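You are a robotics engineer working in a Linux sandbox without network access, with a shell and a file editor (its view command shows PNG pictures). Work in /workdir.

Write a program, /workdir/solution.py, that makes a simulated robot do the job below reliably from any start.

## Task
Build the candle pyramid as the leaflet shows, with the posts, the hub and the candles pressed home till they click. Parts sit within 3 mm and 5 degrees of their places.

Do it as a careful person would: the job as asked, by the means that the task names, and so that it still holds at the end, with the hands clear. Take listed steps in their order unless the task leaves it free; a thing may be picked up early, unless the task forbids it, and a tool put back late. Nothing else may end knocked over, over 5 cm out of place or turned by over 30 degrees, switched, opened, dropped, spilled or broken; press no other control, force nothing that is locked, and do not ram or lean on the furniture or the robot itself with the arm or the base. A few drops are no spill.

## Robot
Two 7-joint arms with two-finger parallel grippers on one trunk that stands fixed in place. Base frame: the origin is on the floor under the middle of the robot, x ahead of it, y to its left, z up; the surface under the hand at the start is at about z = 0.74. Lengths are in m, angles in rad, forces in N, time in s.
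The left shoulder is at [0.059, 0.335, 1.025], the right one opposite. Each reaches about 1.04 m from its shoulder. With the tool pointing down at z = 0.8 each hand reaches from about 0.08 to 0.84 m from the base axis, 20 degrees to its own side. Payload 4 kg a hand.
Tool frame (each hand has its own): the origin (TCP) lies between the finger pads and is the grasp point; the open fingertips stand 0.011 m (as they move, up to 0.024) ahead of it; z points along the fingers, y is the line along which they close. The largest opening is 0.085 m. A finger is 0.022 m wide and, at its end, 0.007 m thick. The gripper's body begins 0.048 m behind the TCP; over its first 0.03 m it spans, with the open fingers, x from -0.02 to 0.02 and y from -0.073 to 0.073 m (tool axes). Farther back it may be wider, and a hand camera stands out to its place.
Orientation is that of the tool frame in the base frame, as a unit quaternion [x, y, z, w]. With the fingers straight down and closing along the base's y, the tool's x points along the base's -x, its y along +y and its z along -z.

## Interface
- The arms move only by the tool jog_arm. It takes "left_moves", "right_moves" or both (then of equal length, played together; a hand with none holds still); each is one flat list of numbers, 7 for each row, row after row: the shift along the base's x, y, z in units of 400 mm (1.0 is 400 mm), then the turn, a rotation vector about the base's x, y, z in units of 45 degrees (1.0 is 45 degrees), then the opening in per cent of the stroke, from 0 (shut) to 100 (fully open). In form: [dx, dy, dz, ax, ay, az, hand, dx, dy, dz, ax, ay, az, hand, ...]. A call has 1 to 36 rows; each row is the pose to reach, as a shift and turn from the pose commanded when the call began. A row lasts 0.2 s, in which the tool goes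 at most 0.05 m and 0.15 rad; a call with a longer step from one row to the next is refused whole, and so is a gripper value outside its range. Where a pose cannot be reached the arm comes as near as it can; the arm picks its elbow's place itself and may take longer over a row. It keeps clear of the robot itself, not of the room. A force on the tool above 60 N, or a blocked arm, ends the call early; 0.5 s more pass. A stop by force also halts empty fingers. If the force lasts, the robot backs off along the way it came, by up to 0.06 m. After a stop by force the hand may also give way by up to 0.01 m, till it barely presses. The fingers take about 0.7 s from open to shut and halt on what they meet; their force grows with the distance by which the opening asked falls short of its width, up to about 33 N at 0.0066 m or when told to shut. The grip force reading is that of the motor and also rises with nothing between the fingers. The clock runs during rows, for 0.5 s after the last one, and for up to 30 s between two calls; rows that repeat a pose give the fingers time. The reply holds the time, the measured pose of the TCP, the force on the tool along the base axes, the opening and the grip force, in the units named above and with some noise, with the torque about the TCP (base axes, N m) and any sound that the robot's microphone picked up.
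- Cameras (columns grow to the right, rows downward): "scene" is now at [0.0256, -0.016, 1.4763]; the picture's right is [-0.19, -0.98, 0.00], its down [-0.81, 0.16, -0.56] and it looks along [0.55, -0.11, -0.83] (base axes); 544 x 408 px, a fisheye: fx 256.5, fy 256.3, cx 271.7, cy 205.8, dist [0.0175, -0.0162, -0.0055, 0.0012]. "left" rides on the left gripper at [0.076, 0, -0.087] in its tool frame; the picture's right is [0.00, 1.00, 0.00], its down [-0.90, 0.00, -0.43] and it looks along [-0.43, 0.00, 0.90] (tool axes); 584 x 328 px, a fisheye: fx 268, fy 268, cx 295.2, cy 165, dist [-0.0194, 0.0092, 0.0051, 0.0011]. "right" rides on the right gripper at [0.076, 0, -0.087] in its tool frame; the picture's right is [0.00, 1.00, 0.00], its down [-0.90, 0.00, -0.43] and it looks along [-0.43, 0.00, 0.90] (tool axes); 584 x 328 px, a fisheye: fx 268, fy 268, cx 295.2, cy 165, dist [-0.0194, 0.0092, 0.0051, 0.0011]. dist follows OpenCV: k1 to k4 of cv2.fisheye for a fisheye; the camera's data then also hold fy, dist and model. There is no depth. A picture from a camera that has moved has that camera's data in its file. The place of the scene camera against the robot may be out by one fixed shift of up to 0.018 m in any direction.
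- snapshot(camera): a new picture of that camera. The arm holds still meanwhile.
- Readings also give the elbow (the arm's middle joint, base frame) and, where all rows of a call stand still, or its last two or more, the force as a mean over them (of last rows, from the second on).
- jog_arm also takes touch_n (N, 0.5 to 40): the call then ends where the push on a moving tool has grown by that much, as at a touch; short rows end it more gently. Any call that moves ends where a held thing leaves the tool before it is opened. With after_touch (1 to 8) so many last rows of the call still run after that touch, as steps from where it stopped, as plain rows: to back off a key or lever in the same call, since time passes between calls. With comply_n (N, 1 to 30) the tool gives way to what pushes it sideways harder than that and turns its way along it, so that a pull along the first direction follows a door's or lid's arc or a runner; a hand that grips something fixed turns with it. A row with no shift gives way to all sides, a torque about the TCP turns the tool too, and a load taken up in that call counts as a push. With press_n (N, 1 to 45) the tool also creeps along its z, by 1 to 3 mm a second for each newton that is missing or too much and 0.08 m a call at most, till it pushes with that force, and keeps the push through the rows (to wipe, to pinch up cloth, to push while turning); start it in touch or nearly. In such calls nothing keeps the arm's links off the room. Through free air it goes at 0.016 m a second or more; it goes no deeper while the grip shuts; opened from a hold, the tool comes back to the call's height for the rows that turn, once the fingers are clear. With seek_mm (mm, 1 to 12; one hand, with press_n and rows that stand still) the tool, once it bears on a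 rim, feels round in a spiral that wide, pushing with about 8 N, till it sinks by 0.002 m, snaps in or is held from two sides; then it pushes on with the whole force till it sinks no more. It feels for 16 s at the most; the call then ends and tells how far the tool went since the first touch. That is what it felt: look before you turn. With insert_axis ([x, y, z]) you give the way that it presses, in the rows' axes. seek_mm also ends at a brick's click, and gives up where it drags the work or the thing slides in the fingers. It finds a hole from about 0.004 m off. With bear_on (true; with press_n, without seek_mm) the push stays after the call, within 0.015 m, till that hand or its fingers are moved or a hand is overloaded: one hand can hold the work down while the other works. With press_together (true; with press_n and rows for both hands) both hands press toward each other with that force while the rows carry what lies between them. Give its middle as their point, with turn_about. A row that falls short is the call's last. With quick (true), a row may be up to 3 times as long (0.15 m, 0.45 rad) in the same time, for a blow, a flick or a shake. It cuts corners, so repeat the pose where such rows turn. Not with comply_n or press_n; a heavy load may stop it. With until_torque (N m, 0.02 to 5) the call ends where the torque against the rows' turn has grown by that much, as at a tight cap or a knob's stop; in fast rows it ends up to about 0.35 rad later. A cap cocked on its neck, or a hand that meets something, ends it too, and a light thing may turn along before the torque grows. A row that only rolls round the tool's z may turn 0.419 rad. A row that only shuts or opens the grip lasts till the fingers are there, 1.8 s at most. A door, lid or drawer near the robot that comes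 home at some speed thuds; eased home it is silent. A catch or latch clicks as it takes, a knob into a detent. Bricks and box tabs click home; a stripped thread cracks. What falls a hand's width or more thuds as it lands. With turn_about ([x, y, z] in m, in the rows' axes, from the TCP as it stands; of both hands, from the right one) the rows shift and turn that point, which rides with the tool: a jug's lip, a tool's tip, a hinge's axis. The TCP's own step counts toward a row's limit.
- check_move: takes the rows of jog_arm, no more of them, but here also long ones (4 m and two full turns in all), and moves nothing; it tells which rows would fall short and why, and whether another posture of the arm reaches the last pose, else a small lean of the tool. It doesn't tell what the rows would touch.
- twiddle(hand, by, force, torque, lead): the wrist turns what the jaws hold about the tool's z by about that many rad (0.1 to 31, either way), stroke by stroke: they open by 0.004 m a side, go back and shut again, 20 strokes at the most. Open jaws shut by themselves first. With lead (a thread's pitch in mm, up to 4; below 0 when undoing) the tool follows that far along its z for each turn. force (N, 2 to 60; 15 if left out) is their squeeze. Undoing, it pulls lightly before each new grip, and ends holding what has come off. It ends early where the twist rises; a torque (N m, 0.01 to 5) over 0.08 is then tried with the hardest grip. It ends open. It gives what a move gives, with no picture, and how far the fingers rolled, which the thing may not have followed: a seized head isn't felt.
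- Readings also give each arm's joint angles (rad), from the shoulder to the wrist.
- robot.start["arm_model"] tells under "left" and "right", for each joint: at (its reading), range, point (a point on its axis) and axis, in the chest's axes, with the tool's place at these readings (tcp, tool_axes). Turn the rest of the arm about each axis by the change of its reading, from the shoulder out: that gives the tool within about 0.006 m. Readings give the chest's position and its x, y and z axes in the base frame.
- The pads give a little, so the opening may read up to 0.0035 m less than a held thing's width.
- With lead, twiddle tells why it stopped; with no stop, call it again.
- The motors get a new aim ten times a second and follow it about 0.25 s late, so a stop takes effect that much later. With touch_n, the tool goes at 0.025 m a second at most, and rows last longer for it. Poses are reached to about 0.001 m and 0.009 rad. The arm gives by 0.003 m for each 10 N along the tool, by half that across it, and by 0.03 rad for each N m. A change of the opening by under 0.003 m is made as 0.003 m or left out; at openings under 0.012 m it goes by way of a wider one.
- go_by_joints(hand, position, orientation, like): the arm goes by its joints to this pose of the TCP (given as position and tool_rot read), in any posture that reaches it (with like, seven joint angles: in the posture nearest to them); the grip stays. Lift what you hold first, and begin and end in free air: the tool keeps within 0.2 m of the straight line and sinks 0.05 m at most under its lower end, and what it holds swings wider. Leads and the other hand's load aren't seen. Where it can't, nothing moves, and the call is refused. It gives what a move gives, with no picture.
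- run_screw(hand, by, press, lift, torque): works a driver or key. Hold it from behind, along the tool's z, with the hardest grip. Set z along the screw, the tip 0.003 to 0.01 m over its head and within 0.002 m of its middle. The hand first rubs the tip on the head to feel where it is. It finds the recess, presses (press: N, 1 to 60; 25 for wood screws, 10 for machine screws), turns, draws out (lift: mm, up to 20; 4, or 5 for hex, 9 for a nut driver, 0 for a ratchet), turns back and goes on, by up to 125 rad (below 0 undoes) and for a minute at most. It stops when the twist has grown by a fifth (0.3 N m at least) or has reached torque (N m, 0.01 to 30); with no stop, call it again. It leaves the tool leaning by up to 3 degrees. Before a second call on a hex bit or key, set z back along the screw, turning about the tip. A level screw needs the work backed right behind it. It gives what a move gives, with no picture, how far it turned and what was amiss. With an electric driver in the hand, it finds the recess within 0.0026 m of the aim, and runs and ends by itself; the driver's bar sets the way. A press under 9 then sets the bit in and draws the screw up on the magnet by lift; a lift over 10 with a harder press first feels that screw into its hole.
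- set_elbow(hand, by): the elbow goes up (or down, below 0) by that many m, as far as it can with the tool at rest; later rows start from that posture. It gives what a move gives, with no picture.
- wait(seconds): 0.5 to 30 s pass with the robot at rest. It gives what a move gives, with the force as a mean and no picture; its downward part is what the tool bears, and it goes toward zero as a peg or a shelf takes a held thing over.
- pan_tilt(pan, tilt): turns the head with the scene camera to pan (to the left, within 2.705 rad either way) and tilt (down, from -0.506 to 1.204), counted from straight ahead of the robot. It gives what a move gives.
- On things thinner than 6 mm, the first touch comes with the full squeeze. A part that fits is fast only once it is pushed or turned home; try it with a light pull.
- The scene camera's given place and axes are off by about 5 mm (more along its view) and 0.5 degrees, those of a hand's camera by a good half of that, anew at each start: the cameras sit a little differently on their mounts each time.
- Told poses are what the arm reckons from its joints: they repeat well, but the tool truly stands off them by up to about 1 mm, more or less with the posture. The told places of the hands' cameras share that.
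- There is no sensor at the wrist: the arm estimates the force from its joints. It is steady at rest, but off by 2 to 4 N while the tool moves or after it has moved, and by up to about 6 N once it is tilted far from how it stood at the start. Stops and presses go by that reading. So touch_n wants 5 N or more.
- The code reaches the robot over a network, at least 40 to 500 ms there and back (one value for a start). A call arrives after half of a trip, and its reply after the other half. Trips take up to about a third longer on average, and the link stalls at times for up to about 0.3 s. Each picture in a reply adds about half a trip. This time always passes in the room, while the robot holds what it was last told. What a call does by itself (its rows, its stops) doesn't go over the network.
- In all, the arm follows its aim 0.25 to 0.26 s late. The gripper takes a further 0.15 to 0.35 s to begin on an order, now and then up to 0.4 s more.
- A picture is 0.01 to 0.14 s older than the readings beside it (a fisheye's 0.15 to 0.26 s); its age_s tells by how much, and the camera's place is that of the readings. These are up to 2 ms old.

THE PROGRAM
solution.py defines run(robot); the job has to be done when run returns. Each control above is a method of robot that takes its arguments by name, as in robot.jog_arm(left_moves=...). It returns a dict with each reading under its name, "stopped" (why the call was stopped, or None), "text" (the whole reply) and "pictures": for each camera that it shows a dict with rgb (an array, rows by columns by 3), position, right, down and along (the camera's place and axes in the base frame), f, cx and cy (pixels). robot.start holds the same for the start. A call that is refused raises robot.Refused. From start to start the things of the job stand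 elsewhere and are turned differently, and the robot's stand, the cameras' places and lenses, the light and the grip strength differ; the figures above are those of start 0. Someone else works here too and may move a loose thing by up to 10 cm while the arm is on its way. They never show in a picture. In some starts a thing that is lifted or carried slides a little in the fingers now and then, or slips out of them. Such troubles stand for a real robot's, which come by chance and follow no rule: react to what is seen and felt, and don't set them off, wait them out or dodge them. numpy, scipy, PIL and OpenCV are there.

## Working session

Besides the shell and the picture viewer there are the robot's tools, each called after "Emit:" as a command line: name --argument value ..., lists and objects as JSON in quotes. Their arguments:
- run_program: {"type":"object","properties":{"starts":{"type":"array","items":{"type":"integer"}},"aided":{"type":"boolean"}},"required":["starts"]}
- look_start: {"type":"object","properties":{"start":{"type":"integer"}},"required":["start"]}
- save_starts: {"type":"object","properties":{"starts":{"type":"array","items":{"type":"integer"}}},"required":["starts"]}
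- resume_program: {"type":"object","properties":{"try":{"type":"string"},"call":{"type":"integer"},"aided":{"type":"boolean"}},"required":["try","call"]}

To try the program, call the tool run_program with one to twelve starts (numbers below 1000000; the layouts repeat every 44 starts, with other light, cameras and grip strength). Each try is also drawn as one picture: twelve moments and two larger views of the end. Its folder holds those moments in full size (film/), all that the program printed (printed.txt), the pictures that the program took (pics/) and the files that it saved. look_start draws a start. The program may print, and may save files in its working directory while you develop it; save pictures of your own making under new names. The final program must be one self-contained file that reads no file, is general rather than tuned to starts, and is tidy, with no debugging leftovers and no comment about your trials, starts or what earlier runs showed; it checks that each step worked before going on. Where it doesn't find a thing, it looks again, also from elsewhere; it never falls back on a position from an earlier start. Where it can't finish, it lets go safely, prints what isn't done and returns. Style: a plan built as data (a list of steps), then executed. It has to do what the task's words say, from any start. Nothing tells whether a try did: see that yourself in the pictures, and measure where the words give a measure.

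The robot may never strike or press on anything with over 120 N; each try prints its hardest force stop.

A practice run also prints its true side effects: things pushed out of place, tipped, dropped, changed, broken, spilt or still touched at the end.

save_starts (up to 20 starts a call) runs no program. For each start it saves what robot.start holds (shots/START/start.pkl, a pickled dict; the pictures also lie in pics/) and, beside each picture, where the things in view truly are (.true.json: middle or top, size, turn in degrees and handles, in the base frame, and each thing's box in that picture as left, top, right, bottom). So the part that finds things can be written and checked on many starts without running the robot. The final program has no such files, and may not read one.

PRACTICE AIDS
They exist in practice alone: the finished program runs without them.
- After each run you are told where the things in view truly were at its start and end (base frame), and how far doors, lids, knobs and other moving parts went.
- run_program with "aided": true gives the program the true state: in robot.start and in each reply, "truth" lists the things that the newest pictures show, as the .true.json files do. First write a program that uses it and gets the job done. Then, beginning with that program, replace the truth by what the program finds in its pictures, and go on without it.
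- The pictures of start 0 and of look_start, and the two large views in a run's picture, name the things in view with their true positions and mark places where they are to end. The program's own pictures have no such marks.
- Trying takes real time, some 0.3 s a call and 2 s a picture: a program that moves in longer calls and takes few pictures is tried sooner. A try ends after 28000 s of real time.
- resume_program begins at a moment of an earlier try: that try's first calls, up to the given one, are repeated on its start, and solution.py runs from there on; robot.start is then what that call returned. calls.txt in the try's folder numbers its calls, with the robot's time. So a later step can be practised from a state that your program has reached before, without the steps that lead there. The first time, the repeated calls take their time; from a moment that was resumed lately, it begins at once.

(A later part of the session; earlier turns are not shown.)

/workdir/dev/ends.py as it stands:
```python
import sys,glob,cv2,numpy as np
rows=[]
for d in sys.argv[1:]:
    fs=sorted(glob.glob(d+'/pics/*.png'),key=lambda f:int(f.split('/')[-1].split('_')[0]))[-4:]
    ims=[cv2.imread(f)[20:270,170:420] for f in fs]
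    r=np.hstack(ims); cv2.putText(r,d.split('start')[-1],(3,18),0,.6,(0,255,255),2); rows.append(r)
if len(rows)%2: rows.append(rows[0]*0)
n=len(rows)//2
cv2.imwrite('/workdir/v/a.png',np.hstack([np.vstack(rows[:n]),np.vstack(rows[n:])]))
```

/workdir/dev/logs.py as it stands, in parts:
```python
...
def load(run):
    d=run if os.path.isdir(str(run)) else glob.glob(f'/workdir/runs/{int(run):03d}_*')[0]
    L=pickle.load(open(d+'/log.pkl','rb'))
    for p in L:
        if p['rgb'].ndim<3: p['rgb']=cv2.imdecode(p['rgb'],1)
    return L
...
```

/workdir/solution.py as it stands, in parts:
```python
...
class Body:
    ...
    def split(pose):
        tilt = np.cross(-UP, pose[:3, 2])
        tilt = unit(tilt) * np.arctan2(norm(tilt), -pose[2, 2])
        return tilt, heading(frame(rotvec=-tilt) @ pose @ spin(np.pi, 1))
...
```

Emit:
run_program --starts '[34,35,36,37,38,39,40,41,42,43]' --aided false

```text
start 34: the program ran to its end; ended at 2779 s after 956 calls; force stops 0; side effects: none; picture: runs/031_start34/film.png
truly, at the start (base frame, m): pyramid base middle [0.699, 0.048, 0.759], turned 91.0 degrees; stage spindle middle [0.748, 0.256, 0.841], turned 28.0 degrees; snowman middle [0.464, -0.056, 0.771], turned -27.0 degrees; fir tree middle [0.518, 0.271, 0.77], turned -61.0 degrees; fir tree middle [0.627, 0.457, 0.77], turned -136.0 degrees; cross beam middle [0.537, 0.06, 0.746], turned -81.0 degrees; wooden vane middle [0.484, -0.345, 0.747], turned -70.0 degrees; wooden vane middle [0.537, -0.185, 0.764], turned 1.0 degrees; wooden vane middle [0.537, -0.245, 0.764], turned 1.0 degrees; wooden vane middle [0.802, -0.277, 0.747], turned -71.0 degrees; wooden vane middle [0.785, -0.133, 0.747], turned -87.0 degrees; wooden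 vane middle [0.623, -0.382, 0.747], turned -111.0 degrees; turned post middle [0.699, 0.401, 0.827], turned -89.0 degrees; turned post middle [0.7, 0.346, 0.827], turned -89.0 degrees; vane hub middle [0.594, 0.237, 0.758], turned -95.0 degrees; red candle middle [0.551, 0.464, 0.781], turned -98.0 degrees
truly, at the end (base frame, m): pyramid base middle [0.701, 0.048, 0.759], turned 91.0 degrees; stage spindle middle [0.701, 0.049, 0.849], turned 94.0 degrees; snowman middle [0.684, 0.074, 0.805], turned 96.0 degrees; fir tree middle [0.687, 0.02, 0.804], turned -87.0 degrees; fir tree middle [0.733, 0.05, 0.804], turned 140.0 degrees; cross beam middle [0.7, 0.048, 0.905], turned -89.0 degrees; wooden vane middle [0.731, 0.112, 0.956], turned 64.0 degrees; wooden vane middle [0.632, 0.045, 0.957], turned -176.0 degrees; wooden vane middle [0.662, 0.107, 0.956], turned 124.0 degrees; wooden vane middle [0.77, 0.055, 0.956], turned 4.0 degrees; wooden vane middle [0.74, -0.008, 0.957], turned -56.0 degrees; wooden vane middle [0.67, -0.012, 0.957], turned -116.0 degrees; turned post middle [0.703, -0.02, 0.834], turned -134.0 degrees; turned post middle [0.699, 0.116, 0.834], turned 151.0 degrees; vane hub middle [0.701, 0.05, 0.956], turned -176.0 degrees; red candle middle [0.637, 0.092, 0.803], turned 17.0 degrees
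Mishap: the fingers missed the vane
All parts are in place; 7 clicks were heard.

start 35: the program ran to its end; ended at 1645 s after 716 calls; force stops 0; side effects: none; picture: runs/031_start35/film.png
truly, at the start (base frame, m): pyramid base middle [0.536, -0.036, 0.759], turned -91.0 degrees; stage spindle middle [0.602, 0.188, 0.845], turned -93.0 degrees; snowman middle [0.4, 0.252, 0.771], turned -37.0 degrees; fir tree middle [0.37, 0.109, 0.77], turned -121.0 degrees; fir tree middle [0.383, 0.204, 0.77], turned 101.0 degrees; cross beam middle [0.37, -0.014, 0.746], turned 90.0 degrees; wooden vane middle [0.456, -0.213, 0.747], turned -89.0 degrees; wooden vane middle [0.431, -0.45, 0.747], turned 38.0 degrees; wooden vane middle [0.412, -0.32, 0.764], turned -2.0 degrees; wooden vane middle [0.699, -0.243, 0.747], turned 3.0 degrees; wooden vane middle [0.58, -0.447, 0.747], turned -27.0 degrees; wooden vane middle [0.578, -0.304, 0.764], turned 3.0 degrees; turned post middle [0.61, 0.342, 0.827], turned -93.0 degrees; turned post middle [0.607, 0.288, 0.827], turned -93.0 degrees; vane hub middle [0.468, 0.146, 0.758], turned -89.0 degrees; red candle middle [0.46, 0.355, 0.781], turned -84.0 degrees
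truly, at the end (base frame, m): pyramid base middle [0.536, -0.036, 0.759], turned -91.0 degrees; stage spindle middle [0.536, -0.035, 0.849], turned 154.0 degrees; snowman middle [0.549, -0.008, 0.805], turned -164.0 degrees; fir tree middle [0.553, -0.061, 0.804], turned -161.0 degrees; fir tree middle [0.506, -0.038, 0.804], turned 0.0 degrees; cross beam middle [0.536, -0.036, 0.905], turned 89.0 degrees; wooden vane middle [0.559, -0.1, 0.957], turned -70.0 degrees; wooden vane middle [0.51, 0.03, 0.956], turned 110.0 degrees; wooden vane middle [0.49, -0.088, 0.956], turned -130.0 degrees; wooden vane middle [0.603, -0.047, 0.957], turned -10.0 degrees; wooden vane middle [0.466, -0.023, 0.956], turned 170.0 degrees; wooden vane middle [0.579, 0.018, 0.957], turned 50.0 degrees; turned post middle [0.538, 0.032, 0.834], turned 149.0 degrees; turned post middle [0.535, -0.104, 0.834], turned -136.0 degrees; vane hub middle [0.535, -0.035, 0.956], turned 170.0 degrees; red candle middle [0.472, -0.081, 0.803], turned 11.0 degrees
All parts are in place; 7 clicks were heard.

start 36: the program ran to its end; ended at 2079 s after 773 calls; force stops 0; side effects: none; picture: runs/031_start36/film.png
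truly, at the start (base frame, m): pyramid base middle [0.56, 0.06, 0.759], turned -90.0 degrees; stage spindle middle [0.634, 0.264, 0.841], turned -36.0 degrees; snowman middle [0.354, 0.195, 0.771], turned 134.0 degrees; fir tree middle [0.5, 0.532, 0.77], turned -167.0 degrees; fir tree middle [0.454, 0.213, 0.77], turned 93.0 degrees; cross beam middle [0.416, 0.051, 0.746], turned -84.0 degrees; wooden vane middle [0.325, -0.199, 0.751], turned 71.0 degrees; wooden vane middle [0.612, -0.13, 0.747], turned -86.0 degrees; wooden vane middle [0.396, -0.314, 0.748], turned 143.0 degrees; wooden vane middle [0.482, -0.093, 0.747], turned -139.0 degrees; wooden vane middle [0.53, -0.361, 0.747], turned -61.0 degrees; wooden vane middle [0.691, -0.28, 0.747], turned -142.0 degrees; turned post middle [0.577, 0.438, 0.827], turned -84.0 degrees; turned post middle [0.582, 0.383, 0.827], turned -84.0 degrees; vane hub middle [0.379, 0.268, 0.758], turned -4.0 degrees; red candle middle [0.48, 0.433, 0.781], turned -89.0 degrees
truly, at the end (base frame, m): pyramid base middle [0.56, 0.06, 0.759], turned -90.0 degrees; stage spindle middle [0.56, 0.059, 0.849], turned -92.0 degrees; snowman middle [0.574, 0.032, 0.805], turned 74.0 degrees; fir tree middle [0.53, 0.06, 0.804], turned -35.0 degrees; fir tree middle [0.576, 0.085, 0.804], turned -180.0 degrees; cross beam middle [0.56, 0.059, 0.905], turned -90.0 degrees; wooden vane middle [0.561, 0.127, 0.957], turned 88.0 degrees; wooden vane middle [0.557, -0.012, 0.956], turned -92.0 degrees; wooden vane middle [0.62, 0.09, 0.957], turned 28.0 degrees; wooden vane middle [0.617, 0.02, 0.956], turned -32.0 degrees; wooden vane middle [0.498, 0.025, 0.956], turned -152.0 degrees; wooden vane middle [0.5, 0.094, 0.956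], turned 148.0 degrees; turned post middle [0.56, 0.128, 0.834], turned 149.0 degrees; turned post middle [0.56, -0.008, 0.834], turned -150.0 degrees; vane hub middle [0.559, 0.057, 0.956], turned -152.0 degrees; red candle middle [0.497, 0.106, 0.803], turned 39.0 degrees
All parts are in place; 7 clicks were heard.

start 37: the program ran to its end; ended at 2497 s after 897 calls; force stops 0; side effects: none; picture: runs/031_start37/film.png
truly, at the start (base frame, m): pyramid base middle [0.61, -0.038, 0.759], turned -91.0 degrees; stage spindle middle [0.658, 0.159, 0.845], turned -96.0 degrees; snowman middle [0.549, -0.171, 0.771], turned 78.0 degrees; fir tree middle [0.411, 0.323, 0.77], turned 167.0 degrees; fir tree middle [0.523, 0.392, 0.77], turned 96.0 degrees; cross beam middle [0.457, -0.028, 0.746], turned -79.0 degrees; wooden vane middle [0.656, -0.477, 0.747], turned -55.0 degrees; wooden vane middle [0.383, -0.214, 0.747], turned 75.0 degrees; wooden vane middle [0.505, -0.246, 0.747], turned 75.0 degrees; wooden vane middle [0.685, -0.189, 0.747], turned 155.0 degrees; wooden vane middle [0.77, -0.348, 0.747], turned -76.0 degrees; wooden vane middle [0.501, -0.429, 0.747], turned 10.0 degrees; turned post middle [0.675, 0.313, 0.827], turned -96.0 degrees; turned post middle [0.669, 0.258, 0.827], turned -96.0 degrees; vane hub middle [0.714, 0.438, 0.758], turned 57.0 degrees; red candle middle [0.526, 0.322, 0.781], turned -93.0 degrees
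truly, at the end (base frame, m): pyramid base middle [0.614, -0.039, 0.759], turned -92.0 degrees; stage spindle middle [0.613, -0.04, 0.849], turned -160.0 degrees; snowman middle [0.645, -0.045, 0.806], turned 112.0 degrees; fir tree middle [0.603, -0.009, 0.804], turned -114.0 degrees; fir tree middle [0.593, -0.063, 0.803], turned -50.0 degrees; cross beam middle [0.613, -0.039, 0.905], turned 88.0 degrees; wooden vane middle [0.624, 0.027, 0.957], turned 79.0 degrees; wooden vane middle [0.546, -0.063, 0.955], turned -161.0 degrees; wooden vane middle [0.677, -0.018, 0.958], turned 19.0 degrees; wooden vane middle [0.598, -0.109, 0.956], turned -101.0 degrees; wooden vane middle [0.559, 0.004, 0.956], turned 139.0 degrees; wooden vane middle [0.664, -0.086, 0.957], turned -41.0 degrees; turned post middle [0.611, -0.107, 0.834], turned 117.0 degrees; turned post middle [0.616, 0.029, 0.834], turned 103.0 degrees; vane hub middle [0.611, -0.041, 0.956], turned -101.0 degrees; red candle middle [0.675, -0.087, 0.803], turned -87.0 degrees
Mishap: the hub is not where it was
All parts are in place; 7 clicks were heard.

start 38: the program ran to its end; ended at 1895 s after 742 calls; force stops 0; side effects: none; picture: runs/031_start38/film.png
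truly, at the start (base frame, m): pyramid base middle [0.56, -0.04, 0.759], turned -90.0 degrees; stage spindle middle [0.414, 0.25, 0.841], turned -11.0 degrees; snowman middle [0.349, 0.068, 0.771], turned 38.0 degrees; fir tree middle [0.509, 0.416, 0.77], turned 166.0 degrees; fir tree middle [0.366, -0.062, 0.77], turned 100.0 degrees; cross beam middle [0.412, 0.043, 0.746], turned 90.0 degrees; wooden vane middle [0.394, -0.156, 0.764], turned 2.0 degrees; wooden vane middle [0.396, -0.216, 0.764], turned 2.0 degrees; wooden vane middle [0.447, -0.434, 0.747], turned -77.0 degrees; wooden vane middle [0.628, -0.214, 0.747], turned -53.0 degrees; wooden vane middle [0.569, -0.479, 0.747], turned -101.0 degrees; wooden vane middle [0.734, -0.315, 0.747], turned 167.0 degrees; turned post middle [0.632, 0.324, 0.827], turned -88.0 degrees; turned post middle [0.634, 0.27, 0.827], turned -88.0 degrees; vane hub middle [0.52, 0.136, 0.758], turned -94.0 degrees; red candle middle [0.519, 0.358, 0.781], turned -90.0 degrees
truly, at the end (base frame, m): pyramid base middle [0.561, -0.04, 0.759], turned -90.0 degrees; stage spindle middle [0.561, -0.039, 0.849], turned -58.0 degrees; snowman middle [0.56, -0.008, 0.805], turned -21.0 degrees; fir tree middle [0.588, -0.054, 0.804], turned 50.0 degrees; fir tree middle [0.535, -0.055, 0.804], turned -169.0 degrees; cross beam middle [0.56, -0.04, 0.905], turned -90.0 degrees; wooden vane middle [0.619, -0.002, 0.956], turned 32.0 degrees; wooden vane middle [0.502, -0.076, 0.956], turned -148.0 degrees; wooden vane middle [0.622, -0.071, 0.957], turned -28.0 degrees; wooden vane middle [0.558, 0.03, 0.956], turned 92.0 degrees; wooden vane middle [0.5, -0.006, 0.956], turned 152.0 degrees; wooden vane middle [0.563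, -0.108, 0.957], turned -88.0 degrees; turned post middle [0.56, -0.108, 0.834], turned -76.0 degrees; turned post middle [0.561, 0.028, 0.834], turned -59.0 degrees; vane hub middle [0.561, -0.039, 0.956], turned -28.0 degrees; red candle middle [0.497, -0.085, 0.803], turned 20.0 degrees
All parts are in place; 7 clicks were heard.

start 39: the program ran to its end; ended at 2343 s after 869 calls; force stops 0; side effects: none; picture: runs/031_start39/film.png
truly, at the start (base frame, m): pyramid base middle [0.66, -0.04, 0.759], turned -90.0 degrees; stage spindle middle [0.708, 0.142, 0.845], turned -90.0 degrees; snowman middle [0.516, 0.058, 0.771], turned -52.0 degrees; fir tree middle [0.533, 0.281, 0.77], turned 33.0 degrees; fir tree middle [0.507, 0.36, 0.77], turned 112.0 degrees; cross beam middle [0.443, -0.023, 0.746], turned -89.0 degrees; wooden vane middle [0.491, -0.197, 0.76], turned 135.0 degrees; wooden vane middle [0.524, -0.281, 0.764], turned 7.0 degrees; wooden vane middle [0.482, -0.46, 0.747], turned -94.0 degrees; wooden vane middle [0.721, -0.22, 0.747], turned -125.0 degrees; wooden vane middle [0.737, -0.398, 0.747], turned -138.0 degrees; wooden vane middle [0.557, -0.37, 0.747], turned -101.0 degrees; turned post middle [0.709, 0.297, 0.827], turned -90.0 degrees; turned post middle [0.709, 0.242, 0.827], turned -90.0 degrees; vane hub middle [0.72, 0.43, 0.758], turned -149.0 degrees; red candle middle [0.597, 0.236, 0.781], turned -92.0 degrees
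truly, at the end (base frame, m): pyramid base middle [0.659, -0.042, 0.759], turned -89.0 degrees; stage spindle middle [0.66, -0.042, 0.849], turned 32.0 degrees; snowman middle [0.628, -0.043, 0.806], turned -38.0 degrees; fir tree middle [0.676, -0.069, 0.804], turned -86.0 degrees; fir tree middle [0.674, -0.014, 0.804], turned 146.0 degrees; cross beam middle [0.66, -0.042, 0.905], turned -89.0 degrees; wooden vane middle [0.677, 0.024, 0.957], turned 77.0 degrees; wooden vane middle [0.61, 0.004, 0.957], turned 137.0 degrees; wooden vane middle [0.727, -0.023, 0.956], turned 17.0 degrees; wooden vane middle [0.712, -0.09, 0.956], turned -43.0 degrees; wooden vane middle [0.646, -0.111, 0.956], turned -103.0 degrees; wooden vane middle [0.595, -0.064, 0.957], turned -163.0 degrees; turned post middle [0.658, 0.026, 0.834], turned -103.0 degrees; turned post middle [0.66, -0.11, 0.834], turned -135.0 degrees; vane hub middle [0.661, -0.043, 0.956], turned 17.0 degrees; red candle middle [0.596, 0.003, 0.803], turned 22.0 degrees
All parts are in place; 7 clicks were heard.

start 40: the program ran to its end; ended at 4197 s after 1433 calls; force stops 0; side effects: pyr vane e on the floor; picture: runs/031_start40/film.png
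truly, at the start (base frame, m): pyramid base middle [0.649, -0.135, 0.759], turned -90.0 degrees; stage spindle middle [0.765, 0.337, 0.841], turned 5.0 degrees; snowman middle [0.497, 0.043, 0.771], turned 156.0 degrees; fir tree middle [0.506, 0.219, 0.77], turned 62.0 degrees; fir tree middle [0.43, -0.13, 0.77], turned -86.0 degrees; cross beam middle [0.493, -0.103, 0.746], turned -79.0 degrees; wooden vane middle [0.553, -0.302, 0.747], turned 82.0 degrees; wooden vane middle [0.523, -0.39, 0.764], turned 0.0 degrees; wooden vane middle [0.504, -0.523, 0.747], turned 23.0 degrees; wooden vane middle [0.662, -0.34, 0.764], turned -1.0 degrees; wooden vane middle [0.775, -0.463, 0.747], turned -96.0 degrees; wooden vane middle [0.697, -0.502, 0.747], turned 85.0 degrees; turned post middle [0.74, 0.213, 0.827], turned -89.0 degrees; turned post middle [0.741, 0.158, 0.827], turned -89.0 degrees; vane hub middle [0.607, 0.064, 0.758], turned -71.0 degrees; red candle middle [0.619, 0.286, 0.781], turned -92.0 degrees
truly, at the end (base frame, m): pyramid base middle [0.649, -0.137, 0.759], turned -91.0 degrees; stage spindle middle [0.648, -0.136, 0.849], turned -124.0 degrees; snowman middle [0.646, -0.168, 0.806], turned 94.0 degrees; fir tree middle [0.677, -0.122, 0.804], turned 149.0 degrees; fir tree middle [0.622, -0.119, 0.804], turned -45.0 degrees; cross beam middle [0.649, -0.136, 0.905], turned 89.0 degrees; wooden vane middle [0.582, -0.112, 0.956], turned 161.0 degrees; wooden vane middle [0.594, -0.18, 0.956], turned -139.0 degrees; wooden vane middle [0.66, -0.203, 0.957], turned -79.0 degrees; wooden vane middle [0.635, -0.066, 0.956], turned 100.0 degrees; wooden vane middle [0.367, -0.221, 0.011], turned 14.0 degrees; wooden vane middle [0.7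, -0.09, 0.957], turned 40.0 degrees; turned post middle [0.651, -0.069, 0.834], turned -105.0 degrees; turned post middle [0.647, -0.205, 0.834], turned -16.0 degrees; vane hub middle [0.647, -0.135, 0.956], turned -20.0 degrees; red candle middle [0.585, -0.181, 0.803], turned 2.0 degrees
Mishap: the right hand did not get there (stopped in row 5 (right hand): the held thing left the tool; the commanded pose is now the measured one)
Mishap: the vane was not to be seen where it had been
Mishap: the vane was not to be seen where it had been
Mishap: the vane was not to be seen where it had been
Mishap: the vane was not to be seen where it had been
Mishap: the vane was not to be seen where it had been
Mishap: the vane was not to be seen where it had been
Mishap: the vane was not to be seen where it had been
Mishap: the vane was not to be seen where it had been
Mishap: no hand gets at the vane
Stopped: no hand gets at the vane
Not in place: vane

start 41: the program ran to its end; ended at 2306 s after 864 calls; force stops 0; side effects: none; picture: runs/031_start41/film.png
truly, at the start (base frame, m): pyramid base middle [0.653, -0.12, 0.759], turned -5.0 degrees; stage spindle middle [0.668, 0.133, 0.845], turned -73.0 degrees; snowman middle [0.385, -0.193, 0.771], turned 136.0 degrees; fir tree middle [0.466, 0.038, 0.77], turned -133.0 degrees; fir tree middle [0.476, -0.013, 0.77], turned 73.0 degrees; cross beam middle [0.43, -0.09, 0.746], turned -90.0 degrees; wooden vane middle [0.502, -0.166, 0.747], turned 90.0 degrees; wooden vane middle [0.462, -0.334, 0.764], turned 0.0 degrees; wooden vane middle [0.458, -0.502, 0.747], turned -158.0 degrees; wooden vane middle [0.598, -0.286, 0.764], turned 0.0 degrees; wooden vane middle [0.725, -0.42, 0.747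], turned -76.0 degrees; wooden vane middle [0.602, -0.524, 0.747], turned -137.0 degrees; turned post middle [0.621, 0.281, 0.827], turned -73.0 degrees; turned post middle [0.638, 0.229, 0.827], turned -73.0 degrees; vane hub middle [0.428, 0.248, 0.758], turned -139.0 degrees; red candle middle [0.528, 0.214, 0.781], turned -85.0 degrees
truly, at the end (base frame, m): pyramid base middle [0.654, -0.12, 0.759], turned -5.0 degrees; stage spindle middle [0.654, -0.12, 0.849], turned -112.0 degrees; snowman middle [0.658, -0.15, 0.805], turned 40.0 degrees; fir tree middle [0.678, -0.101, 0.804], turned 84.0 degrees; fir tree middle [0.626, -0.108, 0.804], turned -86.0 degrees; cross beam middle [0.654, -0.121, 0.905], turned -5.0 degrees; wooden vane middle [0.665, -0.189, 0.956], turned -81.0 degrees; wooden vane middle [0.719, -0.146, 0.956], turned -21.0 degrees; wooden vane middle [0.708, -0.077, 0.956], turned 39.0 degrees; wooden vane middle [0.644, -0.052, 0.957], turned 99.0 degrees; wooden vane middle [0.59, -0.095, 0.957], turned 159.0 degrees; wooden vane middle [0.6, -0.164, 0.956], turned -141.0 degrees; turned post middle [0.586, -0.115, 0.834], turned 25.0 degrees; turned post middle [0.722, -0.125, 0.834], turned -4.0 degrees; vane hub middle [0.654, -0.12, 0.956], turned -81.0 degrees; red candle middle [0.705, -0.061, 0.803], turned -6.0 degrees
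All parts are in place; 7 clicks were heard.

start 42: the program ran to its end; ended at 2094 s after 790 calls; force stops 0; side effects: none; picture: runs/031_start42/film.png
truly, at the start (base frame, m): pyramid base middle [0.605, 0.031, 0.759], turned -92.0 degrees; stage spindle middle [0.866, 0.316, 0.841], turned 53.0 degrees; snowman middle [0.41, -0.022, 0.771], turned -37.0 degrees; fir tree middle [0.45, 0.303, 0.77], turned -77.0 degrees; fir tree middle [0.632, 0.474, 0.77], turned -9.0 degrees; cross beam middle [0.461, 0.14, 0.746], turned 84.0 degrees; wooden vane middle [0.486, -0.31, 0.747], turned 74.0 degrees; wooden vane middle [0.465, -0.194, 0.764], turned 4.0 degrees; wooden vane middle [0.693, -0.377, 0.747], turned -117.0 degrees; wooden vane middle [0.667, -0.15, 0.747], turned 17.0 degrees; wooden vane middle [0.603, -0.233, 0.764], turned -3.0 degrees; wooden vane middle [0.565, -0.404, 0.747], turned -72.0 degrees; turned post middle [0.66, 0.37, 0.827], turned -90.0 degrees; turned post middle [0.66, 0.315, 0.827], turned -90.0 degrees; vane hub middle [0.496, 0.434, 0.758], turned -70.0 degrees; red candle middle [0.533, 0.312, 0.781], turned -81.0 degrees
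truly, at the end (base frame, m): pyramid base middle [0.605, 0.03, 0.759], turned -92.0 degrees; stage spindle middle [0.605, 0.031, 0.849], turned 65.0 degrees; snowman middle [0.602, 0.062, 0.805], turned 164.0 degrees; fir tree middle [0.633, 0.018, 0.804], turned -28.0 degrees; fir tree middle [0.58, 0.013, 0.804], turned 70.0 degrees; cross beam middle [0.605, 0.031, 0.905], turned -91.0 degrees; wooden vane middle [0.564, 0.089, 0.955], turned 126.0 degrees; wooden vane middle [0.535, 0.026, 0.956], turned -174.0 degrees; wooden vane middle [0.673, 0.04, 0.957], turned 6.0 degrees; wooden vane middle [0.575, -0.03, 0.957], turned -114.0 degrees; wooden vane middle [0.645, -0.024, 0.957], turned -54.0 degrees; wooden vane middle [0.632, 0.096, 0.956], turned 66.0 degrees; turned post middle [0.603, -0.037, 0.834], turned -152.0 degrees; turned post middle [0.607, 0.098, 0.834], turned -75.0 degrees; vane hub middle [0.604, 0.033, 0.956], turned 66.0 degrees; red candle middle [0.544, 0.078, 0.803], turned 15.0 degrees
All parts are in place; 7 clicks were heard.

start 43: the program ran to its end; ended at 2623 s after 945 calls; force stops 0; side effects: none; picture: runs/031_start43/film.png
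truly, at the start (base frame, m): pyramid base middle [0.693, -0.01, 0.759], turned -97.0 degrees; stage spindle middle [0.727, 0.183, 0.841], turned 47.0 degrees; snowman middle [0.692, 0.479, 0.771], turned 142.0 degrees; fir tree middle [0.522, 0.161, 0.77], turned 37.0 degrees; fir tree middle [0.577, 0.19, 0.77], turned 49.0 degrees; cross beam middle [0.524, 0.031, 0.746], turned -80.0 degrees; wooden vane middle [0.472, -0.129, 0.747], turned 19.0 degrees; wooden vane middle [0.523, -0.24, 0.764], turned 0.0 degrees; wooden vane middle [0.465, -0.407, 0.747], turned -86.0 degrees; wooden vane middle [0.773, -0.248, 0.747], turned -71.0 degrees; wooden vane middle [0.818, -0.366, 0.747], turned -4.0 degrees; wooden vane middle [0.635, -0.398, 0.747], turned 16.0 degrees; turned post middle [0.674, 0.352, 0.827], turned -87.0 degrees; turned post middle [0.677, 0.297, 0.827], turned -87.0 degrees; vane hub middle [0.487, 0.359, 0.758], turned 79.0 degrees; red candle middle [0.59, 0.401, 0.781], turned -90.0 degrees
truly, at the end (base frame, m): pyramid base middle [0.695, -0.009, 0.759], turned -96.0 degrees; stage spindle middle [0.696, -0.01, 0.849], turned -10.0 degrees; snowman middle [0.725, 0.002, 0.806], turned 41.0 degrees; fir tree middle [0.671, 0.011, 0.804], turned -91.0 degrees; fir tree middle [0.69, -0.041, 0.804], turned 55.0 degrees; cross beam middle [0.695, -0.01, 0.905], turned -96.0 degrees; wooden vane middle [0.627, 0.0, 0.957], turned 170.0 degrees; wooden vane middle [0.74, 0.043, 0.957], turned 50.0 degrees; wooden vane middle [0.764, -0.023, 0.956], turned -10.0 degrees; wooden vane middle [0.671, 0.054, 0.957], turned 110.0 degrees; wooden vane middle [0.651, -0.064, 0.956], turned -130.0 degrees; wooden vane middle [0.72, -0.076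, 0.956], turned -70.0 degrees; turned post middle [0.703, 0.058, 0.834], turned -80.0 degrees; turned post middle [0.688, -0.077, 0.834], turned -5.0 degrees; vane hub middle [0.696, -0.011, 0.956], turned -10.0 degrees; red candle middle [0.638, 0.043, 0.803], turned 63.0 degrees
Mishap: the hub is not where it was
Mishap: the fingers missed the vane
All parts are in place; 7 clicks were heard.
```

```bash
cd /workdir/runs; md5sum ../solution.py; python3 ../dev/ends.py 031_start3[4-9] 031_start4[1-3]; cp ../v/a.png ../v/ends031.png; cat 031_start40/printed.txt | head -20; ls 031_start40/pics/*.png | wc -l; python3 - <<'E'
import glob,json
T={int(l.split()[0]):float(l.split()[1]) for l in open('031_start40/calls.txt')}
fs=sorted(glob.glob('031_start40/pics/*.json'),key=lambda f:int(f.split('/')[-1].split('_')[0]))
for f in fs:
    n=int(f.split('/')[-1].split('_')[0])
    if 500<n<900:
        j=json.load(open(f)); print(n,T.get(n),f.split('_')[-1][0],[round(x,2) for x in j['position']],end=' | ')
E
```

```text
44dda1d1c9e5d3eb98148e6e2cf697fe  ../solution.py
Mishap: the right hand did not get there (stopped in row 5 (right hand): the held thing left the tool; the commanded pose is now the measured one)
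Mishap: the vane was not to be seen where it had been
Mishap: the vane was not to be seen where it had been
Mishap: the vane was not to be seen where it had been
Mishap: the vane was not to be seen where it had been
Mishap: the vane was not to be seen where it had been
Mishap: the vane was not to be seen where it had been
Mishap: the vane was not to be seen where it had been
Mishap: the vane was not to be seen where it had been
Mishap: no hand gets at the vane
Stopped: no hand gets at the vane
Not in place: vane
472
509 1247.8 l [0.43, -0.18, 0.93] | 512 1252.5 l [0.6, -0.19, 1.0] | 518 1265.0 r [0.65, -0.21, 1.07] | 527 1286.4 r [0.62, -0.3, 1.07] | 530 1292.9 r [0.52, -0.03, 1.07] | 533 1299.2 r [0.74, -0.1, 1.1] | 536 1304.3 r [0.39, -0.14, 0.96] | 540 1308.5 l [0.53, 0.17, 0.94] | 542 1311.9 l [0.68, 0.14, 0.94] | 544 1315.3 l [0.71, 0.32, 0.94] | 547 1318.0 l [0.7, 0.32, 0.93] | 554 1328.4 l [0.6, 0.03, 0.93] | 557 1333.0 l [0.6, 0.03, 0.91] | 568 1357.7 l [0.59, 0.04, 0.97] | 573 1370.8 l [0.42, -0.07, 0.96] | 575 1375.1 l [0.53, 0.12, 0.94] | 577 1380.7 l [0.68, 0.1, 0.94] | 579 1385.9 l [0.7, 0.27, 0.94] | 581 1392.2 l [0.65, 0.33, 0.89] | 588 1414.6 l [0.66, 0.03, 0.9] | 591 1425.6 l [0.66, 0.03, 0.89] | 597 1438.5 l [0.66, 0.03, 0.9] | 600 1444.7 l [0.66, 0.03, 0.89] | 611 1467.4 l [0.62, 0.06, 0.93] | 615 1475.0 l [0.72, -0.09, 1.04] | 620 1481.9 r [0.72, -0.14, 1.07] | 629 1509.5 r [0.62, -0.3, 1.07] | 632 1528.1 r [0.5, -0.08, 1.07] | 635 1534.1 r [0.72, -0.07, 1.1] | 638 1542.6 r [0.45, -0.3, 0.96] | 640 1544.6 r [0.59, -0.05, 0.92] | 644 1547.8 r [0.5, 0.11, 0.92] | 647 1553.8 r [0.66, 0.11, 0.95] | 650 1559.3 r [0.5, 0.08, 0.91] | 659 1588.8 r [0.57, -0.21, 1.09] | 661 1592.2 r [0.67, -0.24, 1.09] | 664 1602.8 r [0.62, -0.22, 1.07] | 674 1615.5 r [0.59, -0.24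, 1.12] | 678 1625.9 r [0.53, -0.04, 1.09] | 680 1631.2 r [0.5, -0.28, 0.93] | 682 1643.9 r [0.64, -0.39, 0.93] | 684 1654.1 r [0.5, -0.5, 0.93] | 686 1659.7 r [0.57, -0.39, 0.93] | 694 1690.9 r [0.59, -0.24, 1.11] | 696 1697.7 r [0.63, -0.26, 1.1] | 699 1699.8 r [0.61, -0.24, 1.09] | 706 1710.3 r [0.57, -0.3, 1.12] | 709 1714.3 r [0.53, -0.13, 1.12] | 713 1734.4 r [0.74, -0.34, 0.91] | 721 1751.6 r [0.58, -0.02, 1.09] | 723 1753.5 r [0.55, -0.05, 1.09] | 726 1764.3 r [0.56, -0.03, 1.08] | 733 1786.8 r [0.5, -0.04, 1.12] | 736 1796.0 r [0.58, -0.2, 1.12] | 738 1798.1 r [0.61, -0.58, 0.91] | 741 1801.2 r [0.68, -0.39, 0.91] | 744 1804.1 r [0.76, -0.53, 0.94] | 747 1810.4 r [0.62, -0.64, 0.88] | 754 1831.7 r [0.6, -0.2, 1.07] | 756 1837.2 r [0.64, -0.22, 1.07] | 759 1846.2 r [0.62, -0.21, 1.06] | 766 1881.2 r [0.6, -0.21, 1.09] | 769 1890.3 r [0.69, -0.07, 1.16] | 771 1892.3 r [0.65, -0.13, 1.14] | 780 1904.3 r [0.59, -0.24, 1.12] | 783 1913.6 r [0.56, -0.06, 1.12] | 787 1929.7 r [0.49, -0.19, 0.86] | 795 1964.0 r [0.53, -0.06, 1.09] | 797 1968.0 r [0.51, -0.11, 1.09] | 800 1980.2 r [0.52, -0.09, 1.07] | 807 1990.2 r [0.49, -0.04, 1.12] | 810 2001.2 r [0.65, -0.09, 1.15] | 812 2004.7 r [0.61, -0.56, 0.91] | 814 2019.8 r [0.52, -0.41, 0.91] | 817 2030.6 r [0.45, -0.62, 0.91] | 821 2046.1 r [0.53, -0.42, 0.88] | 829 2075.3 r [0.64, -0.25, 1.11] | 831 2080.1 r [0.69, -0.24, 1.11] | 834 2098.2 r [0.67, -0.25, 1.09] | 841 2132.6 r [0.6, -0.3, 1.12] | 844 2136.2 r [0.57, -0.13, 1.12] | 846 2140.7 r [0.66, -0.36, 0.88] | 849 2148.8 r [0.79, -0.46, 0.95] | 852 2151.9 r [0.66, -0.56, 0.88] | 854 2156.6 r [0.73, -0.51, 0.91] | 867 2188.9 r [0.57, 0.02, 0.99] | 869 2192.2 r [0.32, 0.11, 0.99] | 872 2197.2 r [0.44, -0.21, 0.99] | 874 2200.8 r [0.62, -0.32, 1.1] | 877 2240.1 r [0.47, -0.07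, 1.1] | 879 2245.4 r [0.43, 0.05, 0.97] | 883 2258.5 r [0.43, -0.32, 0.97] | 888 2280.5 l [0.22, -0.0, 0.91] | 890 2286.0 l [0.39, 0.06, 0.91] | 892 2307.7 l [0.42, 0.21, 0.83] | 895 2313.4 l [0.44, 0.04, 0.99] | 897 2318.3 l [0.19, -0.05, 0.99] | 
```

View /workdir/runs/031_start40/film.png

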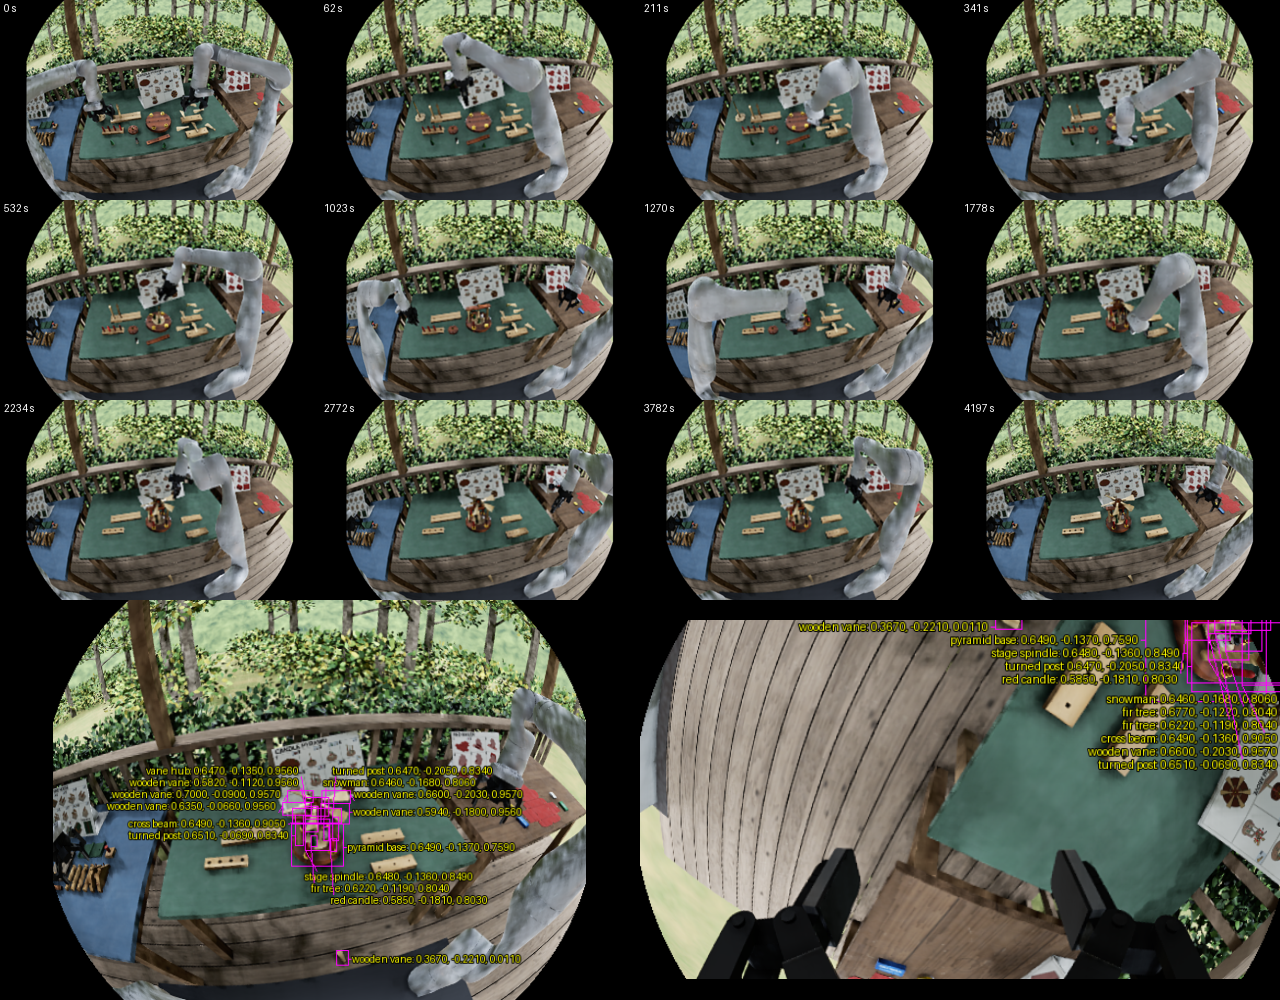

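View /workdir/v/ends031.png

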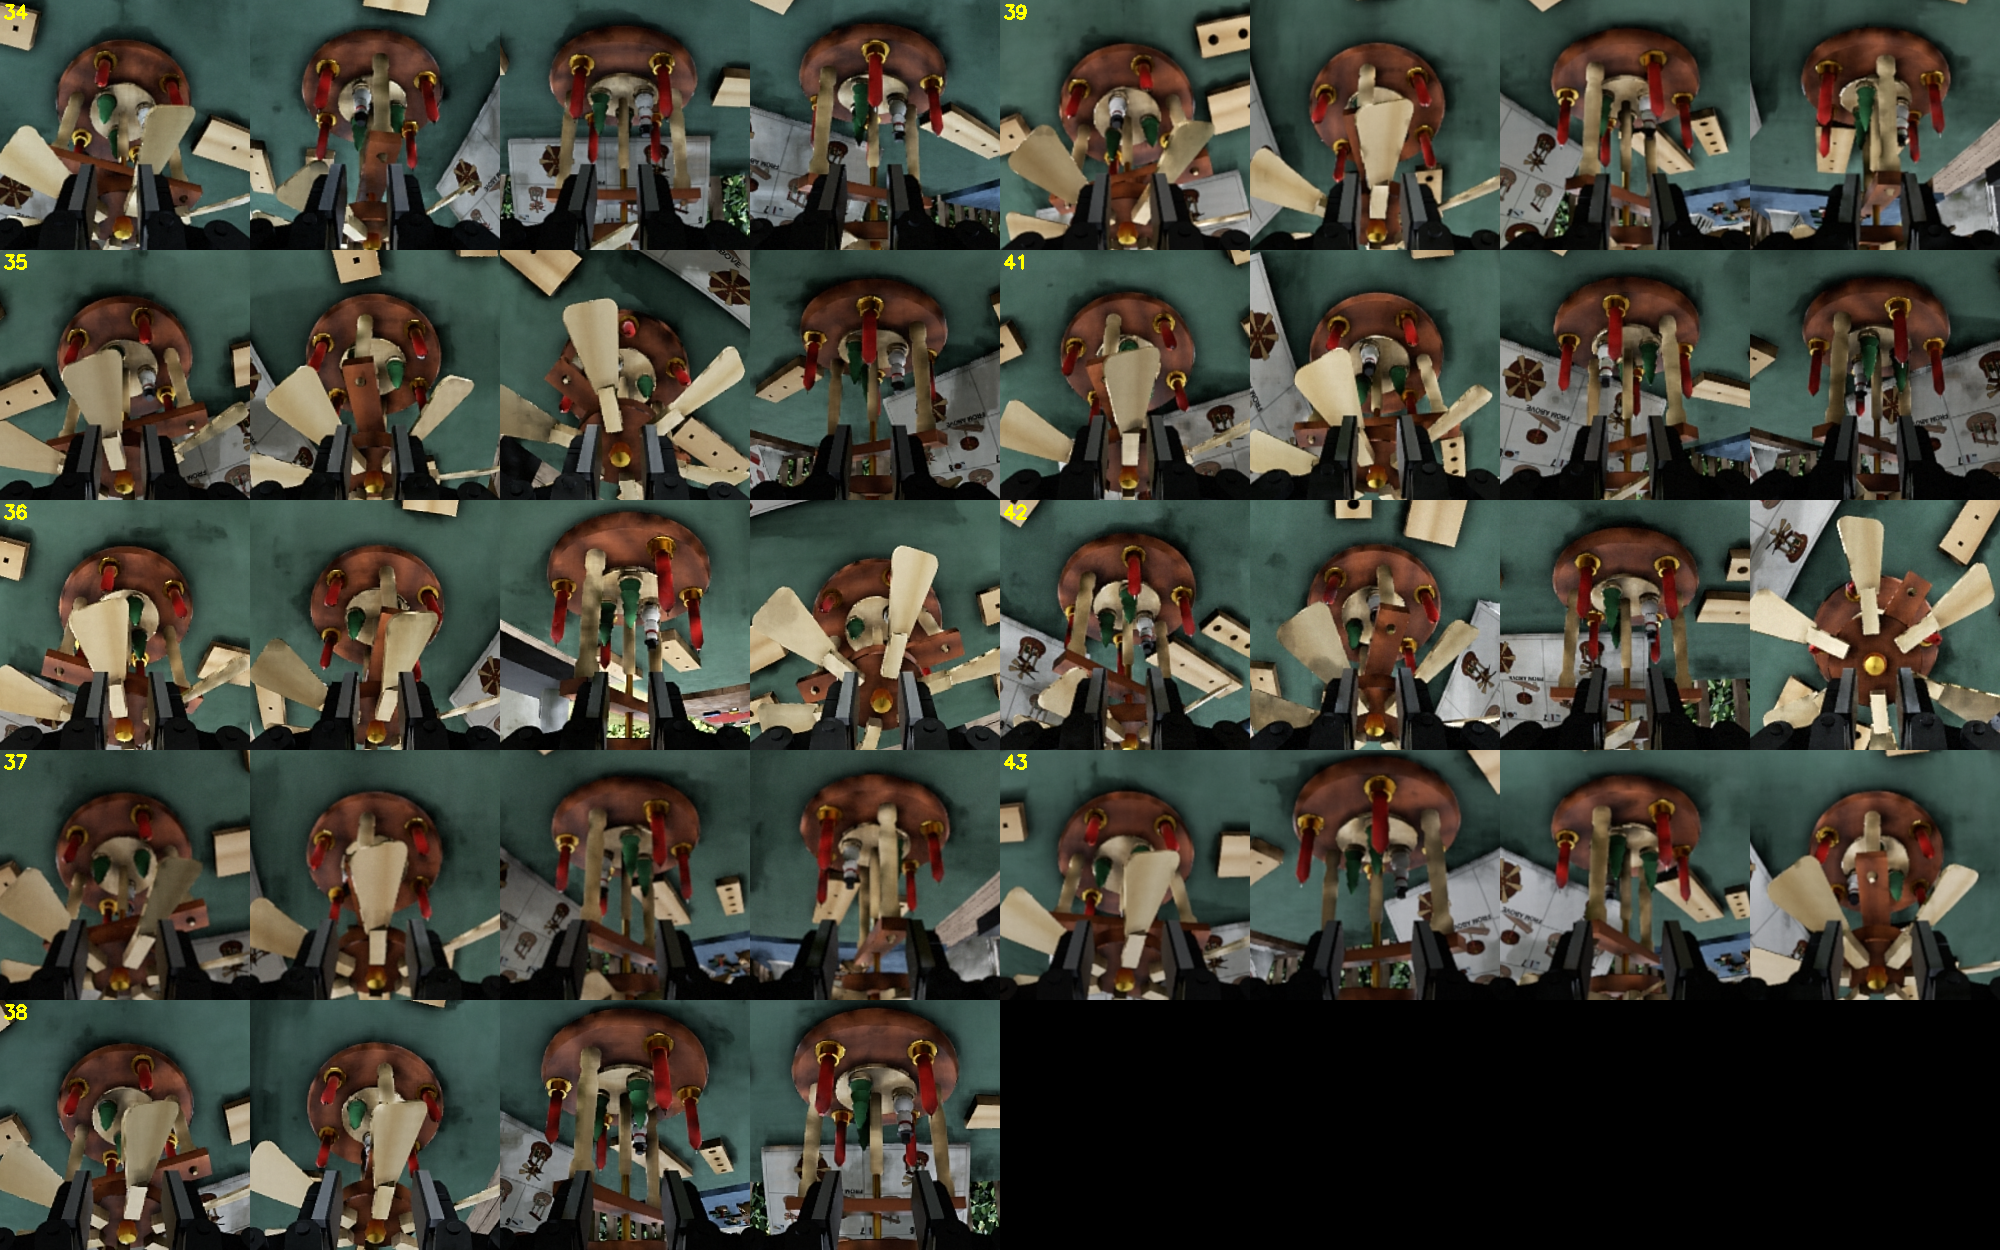

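```bash
cd /workdir/runs/031_start40; sed -n 850,875p calls.txt | tr '\n' '|'; python3 - <<'E'
import cv2,numpy as np,json
ims=[]
for n in (849,852,854,867,869,872):
    im=cv2.imread(f'pics/{n}_right.png'); cv2.putText(im,str(n),(3,18),0,.6,(0,255,255),2); ims.append(im)
    j=json.load(open(f'pics/{n}_right.json')); p,a=np.array(j['position']),np.array(j['along']); print(n,(p+a*(0.75-p[2])/a[2]).round(3))
cv2.imwrite('/workdir/v/a.png',np.vstack([np.hstack(ims[:3]),np.hstack(ims[3:])]))
E
cd /workdir/dev; sed -n 60,100p sim.py; cat disc.py; cat fromlog.py; ls scenes surveys
```

```text
850 2148.9 s snapshot|851 2151.8 s jog_arm|852 2151.9 s snapshot|853 2156.6 s jog_arm|854 2156.6 s snapshot|855 2160.1 s jog_arm|856 2160.2 s snapshot|857 2165.7 s jog_arm|858 2169.9 s jog_arm|859 2173.7 s jog_arm|860 2173.8 s snapshot|861 2177.1 s jog_arm|862 2177.2 s snapshot|863 2180.8 s jog_arm|864 2180.8 s snapshot|865 2184.2 s jog_arm|866 2184.2 s snapshot|867 2188.9 s jog_arm|868 2189.0 s snapshot|869 2192.2 s jog_arm|870 2192.2 s snapshot|871 2197.1 s jog_arm|872 2197.2 s snapshot|873 2200.7 s jog_arm|874 2200.8 s snapshot|875 2234.4 s jog_arm|849 [ 0.775 -0.463  0.75 ]
852 [ 0.774 -0.464  0.75 ]
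854 [ 0.783 -0.429  0.75 ]
867 [ 0.41  -0.039  0.75 ]
869 [ 0.408 -0.038  0.75 ]
872 [ 0.408 -0.041  0.75 ]
        M.scene=s
        for h in s.hands: h.straighten()
        s.bodies=[Body(a,KINDS[a].shape,b) for a,b in B]; s.table=tb; s.floor=TABLE_Z
        if seed:
            g=np.random.default_rng(seed); b=s.named('base')[0]; b.pose=b.pose@spin(g.uniform(0,3.14))
            for b in s.named('spindle')+s.named('hub'): b.pose=b.pose@spin(g.uniform(0,6.28))
        if bx:
            b=s.named('base')[0]; b.pose=frame((bx/1000,b.pose[1,3],TABLE_Z))@spin(byaw*DEG)
        for h in s.hands[::-1]: s.pictures(h,s.named('base')[0],4,.21)
    Scene.discover=discover
    try: run(M)
    except SystemExit: pass
    except Exception: traceback.print_exc()
    DEV['out'].close(); out=[]
    for l in open(f'/tmp/sim{n}.txt'):
        w=l.split()
        if w[1]=='PLAN': out.append(w[2][:2]+(f"{float(w[3]):.0f}{w[4][0]}" if len(w)>3 else '-'))
        elif w[1] in('TURN','DETOUR'): out.append(w[1]+f"{float(w[2]):.0f}"+(f"({w[3][:2]}{w[4][0]}{float(w[5]):.0f})" if w[1]=='TURN' else ''))
        elif w[1]=='TROUBLE': out.append('['+' '.join(w[2:])+']')
        elif w[1]=='UNREACHABLE' and out[-1:]!=['UNR']: out.append('UNR')
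    print(n,' '.join(x for i,x in enumerate(out) if not(x[:2]=='va' and out[i+1:i+2]==[x] and 0)),f"| t={M.st['time']:.0f} calls={M.calls} pics={M.pics} cpu={time.time()-t0:.0f}",flush=True)
if __name__=='__main__':
    for a in sys.argv[1:]: rehearse(*map(int,a.split(':')))
from logs import *
import seats
for f in sys.argv[1:]:
    L=pickle.load(open(f,'rb'))
    for p in L:
        if p['rgb'].ndim<3: p['rgb']=cv2.imdecode(p['rgb'],1)
    s=Scene(seats.R0); DEV['out']=open('/tmp/x.txt','w'); t=time.time()
    hs={h.side:h for h in s.hands}
    V=[view_of(p,hs[p['hand']]) for p in L[:16]]
    plan=Floorplan(V); s.table=plan.table()
    rough=plan.matches(plan.guesses("base", KINDS["base"].rests, s.table), 4)
    s.calibrate(rough[0],V,(10,6,3,2)); s.locate(V,False)
    T={}
    for p in L[:16]:
        for x in p['truth'] or []: T[x['name'],*np.round(x['centre'],2)]=x
    miss=[(x['name'],np.round(x['centre'],2).tolist()) for x in T.values() if (n:=[k for k in HOLDS if k in x['name']]) and min([norm(b.middle-x['centre']) for b in s.named(n[0])]+[1])>0.008]
    print(f,round(time.time()-t),len(s.bodies),'MISS',miss,'low',[(b.name,round(float(b.merit),2)) for b in s.bodies if b.merit<0.95],flush=True)
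from logs import *
import seats
def scene_at(run,i,built=None):
    L=pickle.load(open(run+'/log.pkl','rb'))
    for p in L[:16]: p['rgb']=cv2.imdecode(p['rgb'],1)
    s=Scene(seats.R0); DEV['out']=sys.stdout; s.table=Floorplan([view_of(p) for p in L[:16]]).table(); s.floor=TABLE_Z
    for h in s.hands: h.pose=h.home; h.roll=h.posture(h.home)[3]
    s.bodies=bodies_of(L[i])
    for st in PLAN:
        for part,goal in product([b for b in s.named(st.part) if not b.carrier],goals_of(s,st)):
            if sits_on(part.pose,goal,part.name): part.ride_on(s.named(st.host)[0]); break
    return s,L
def plot(s,extra=(),S=900):
    im=np.full((int(.9*S),int(1.4*S),3),255,np.uint8); P=lambda p:np.c_[(0.7-p[:,1])*S,(1.1-p[:,0])*S].astype(np.int32)
    cv2.polylines(im,[P(s.table)],True,(0,160,0))
    pts=np.vstack([b.points() for b in s.bodies]); pts=pts[np.argsort(pts[:,2])]
    col=cv2.applyColorMap(np.clip((pts[:,2]-.74)/.25*255,0,255).astype(np.uint8)[:,None],cv2.COLORMAP_JET)[:,0]
    for p,c in zip(P(pts),col): cv2.circle(im,tuple(map(int,p)),1,tuple(map(int,c)),-1)
    for e in extra:
        for p in P(e): cv2.circle(im,tuple(map(int,p)),2,(0,0,0),-1)
    return im
def scene_of(f):
    B,tb=pickle.load(open(f,'rb')); s=Scene(seats.R0); DEV['out']=sys.stdout
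    for h in s.hands: h.pose=h.home; h.roll=h.posture(h.home)[3]
    s.bodies=[Body(a,KINDS[a].shape,b) for a,b,c in B]; s.table=tb; s.floor=TABLE_Z
    for b,(a,_,c) in zip(s.bodies,B):
        if c: b.ride_on(s.named(c)[0])
    return s
scenes:
0.pkl
1.pkl
11.pkl
14.pkl
15.pkl
16.pkl
17.pkl
18.pkl
19.pkl
2.pkl
20.pkl
21.pkl
22.pkl
23.pkl
24.pkl
25.pkl
26.pkl
27.pkl
28.pkl
29.pkl
3.pkl
30.pkl
31.pkl
32.pkl
33.pkl
4.pkl
5.pkl
back15.pkl
beam33.pkl
edge27.pkl
trap31.pkl
trap31_tool.pkl

surveys:
0.pkl
1.pkl
10.pkl
11.pkl
12.pkl
13.pkl
14.pkl
15.pkl
16.pkl
17.pkl
18.pkl
19.pkl
2.pkl
20.pkl
22.pkl
23.pkl
24.pkl
25.pkl
26.pkl
27.pkl
28.pkl
29.pkl
3.pkl
30.pkl
31.pkl
32.pkl
33.pkl
4.pkl
5.pkl
6.pkl
7.pkl
8.pkl
9.pkl
```

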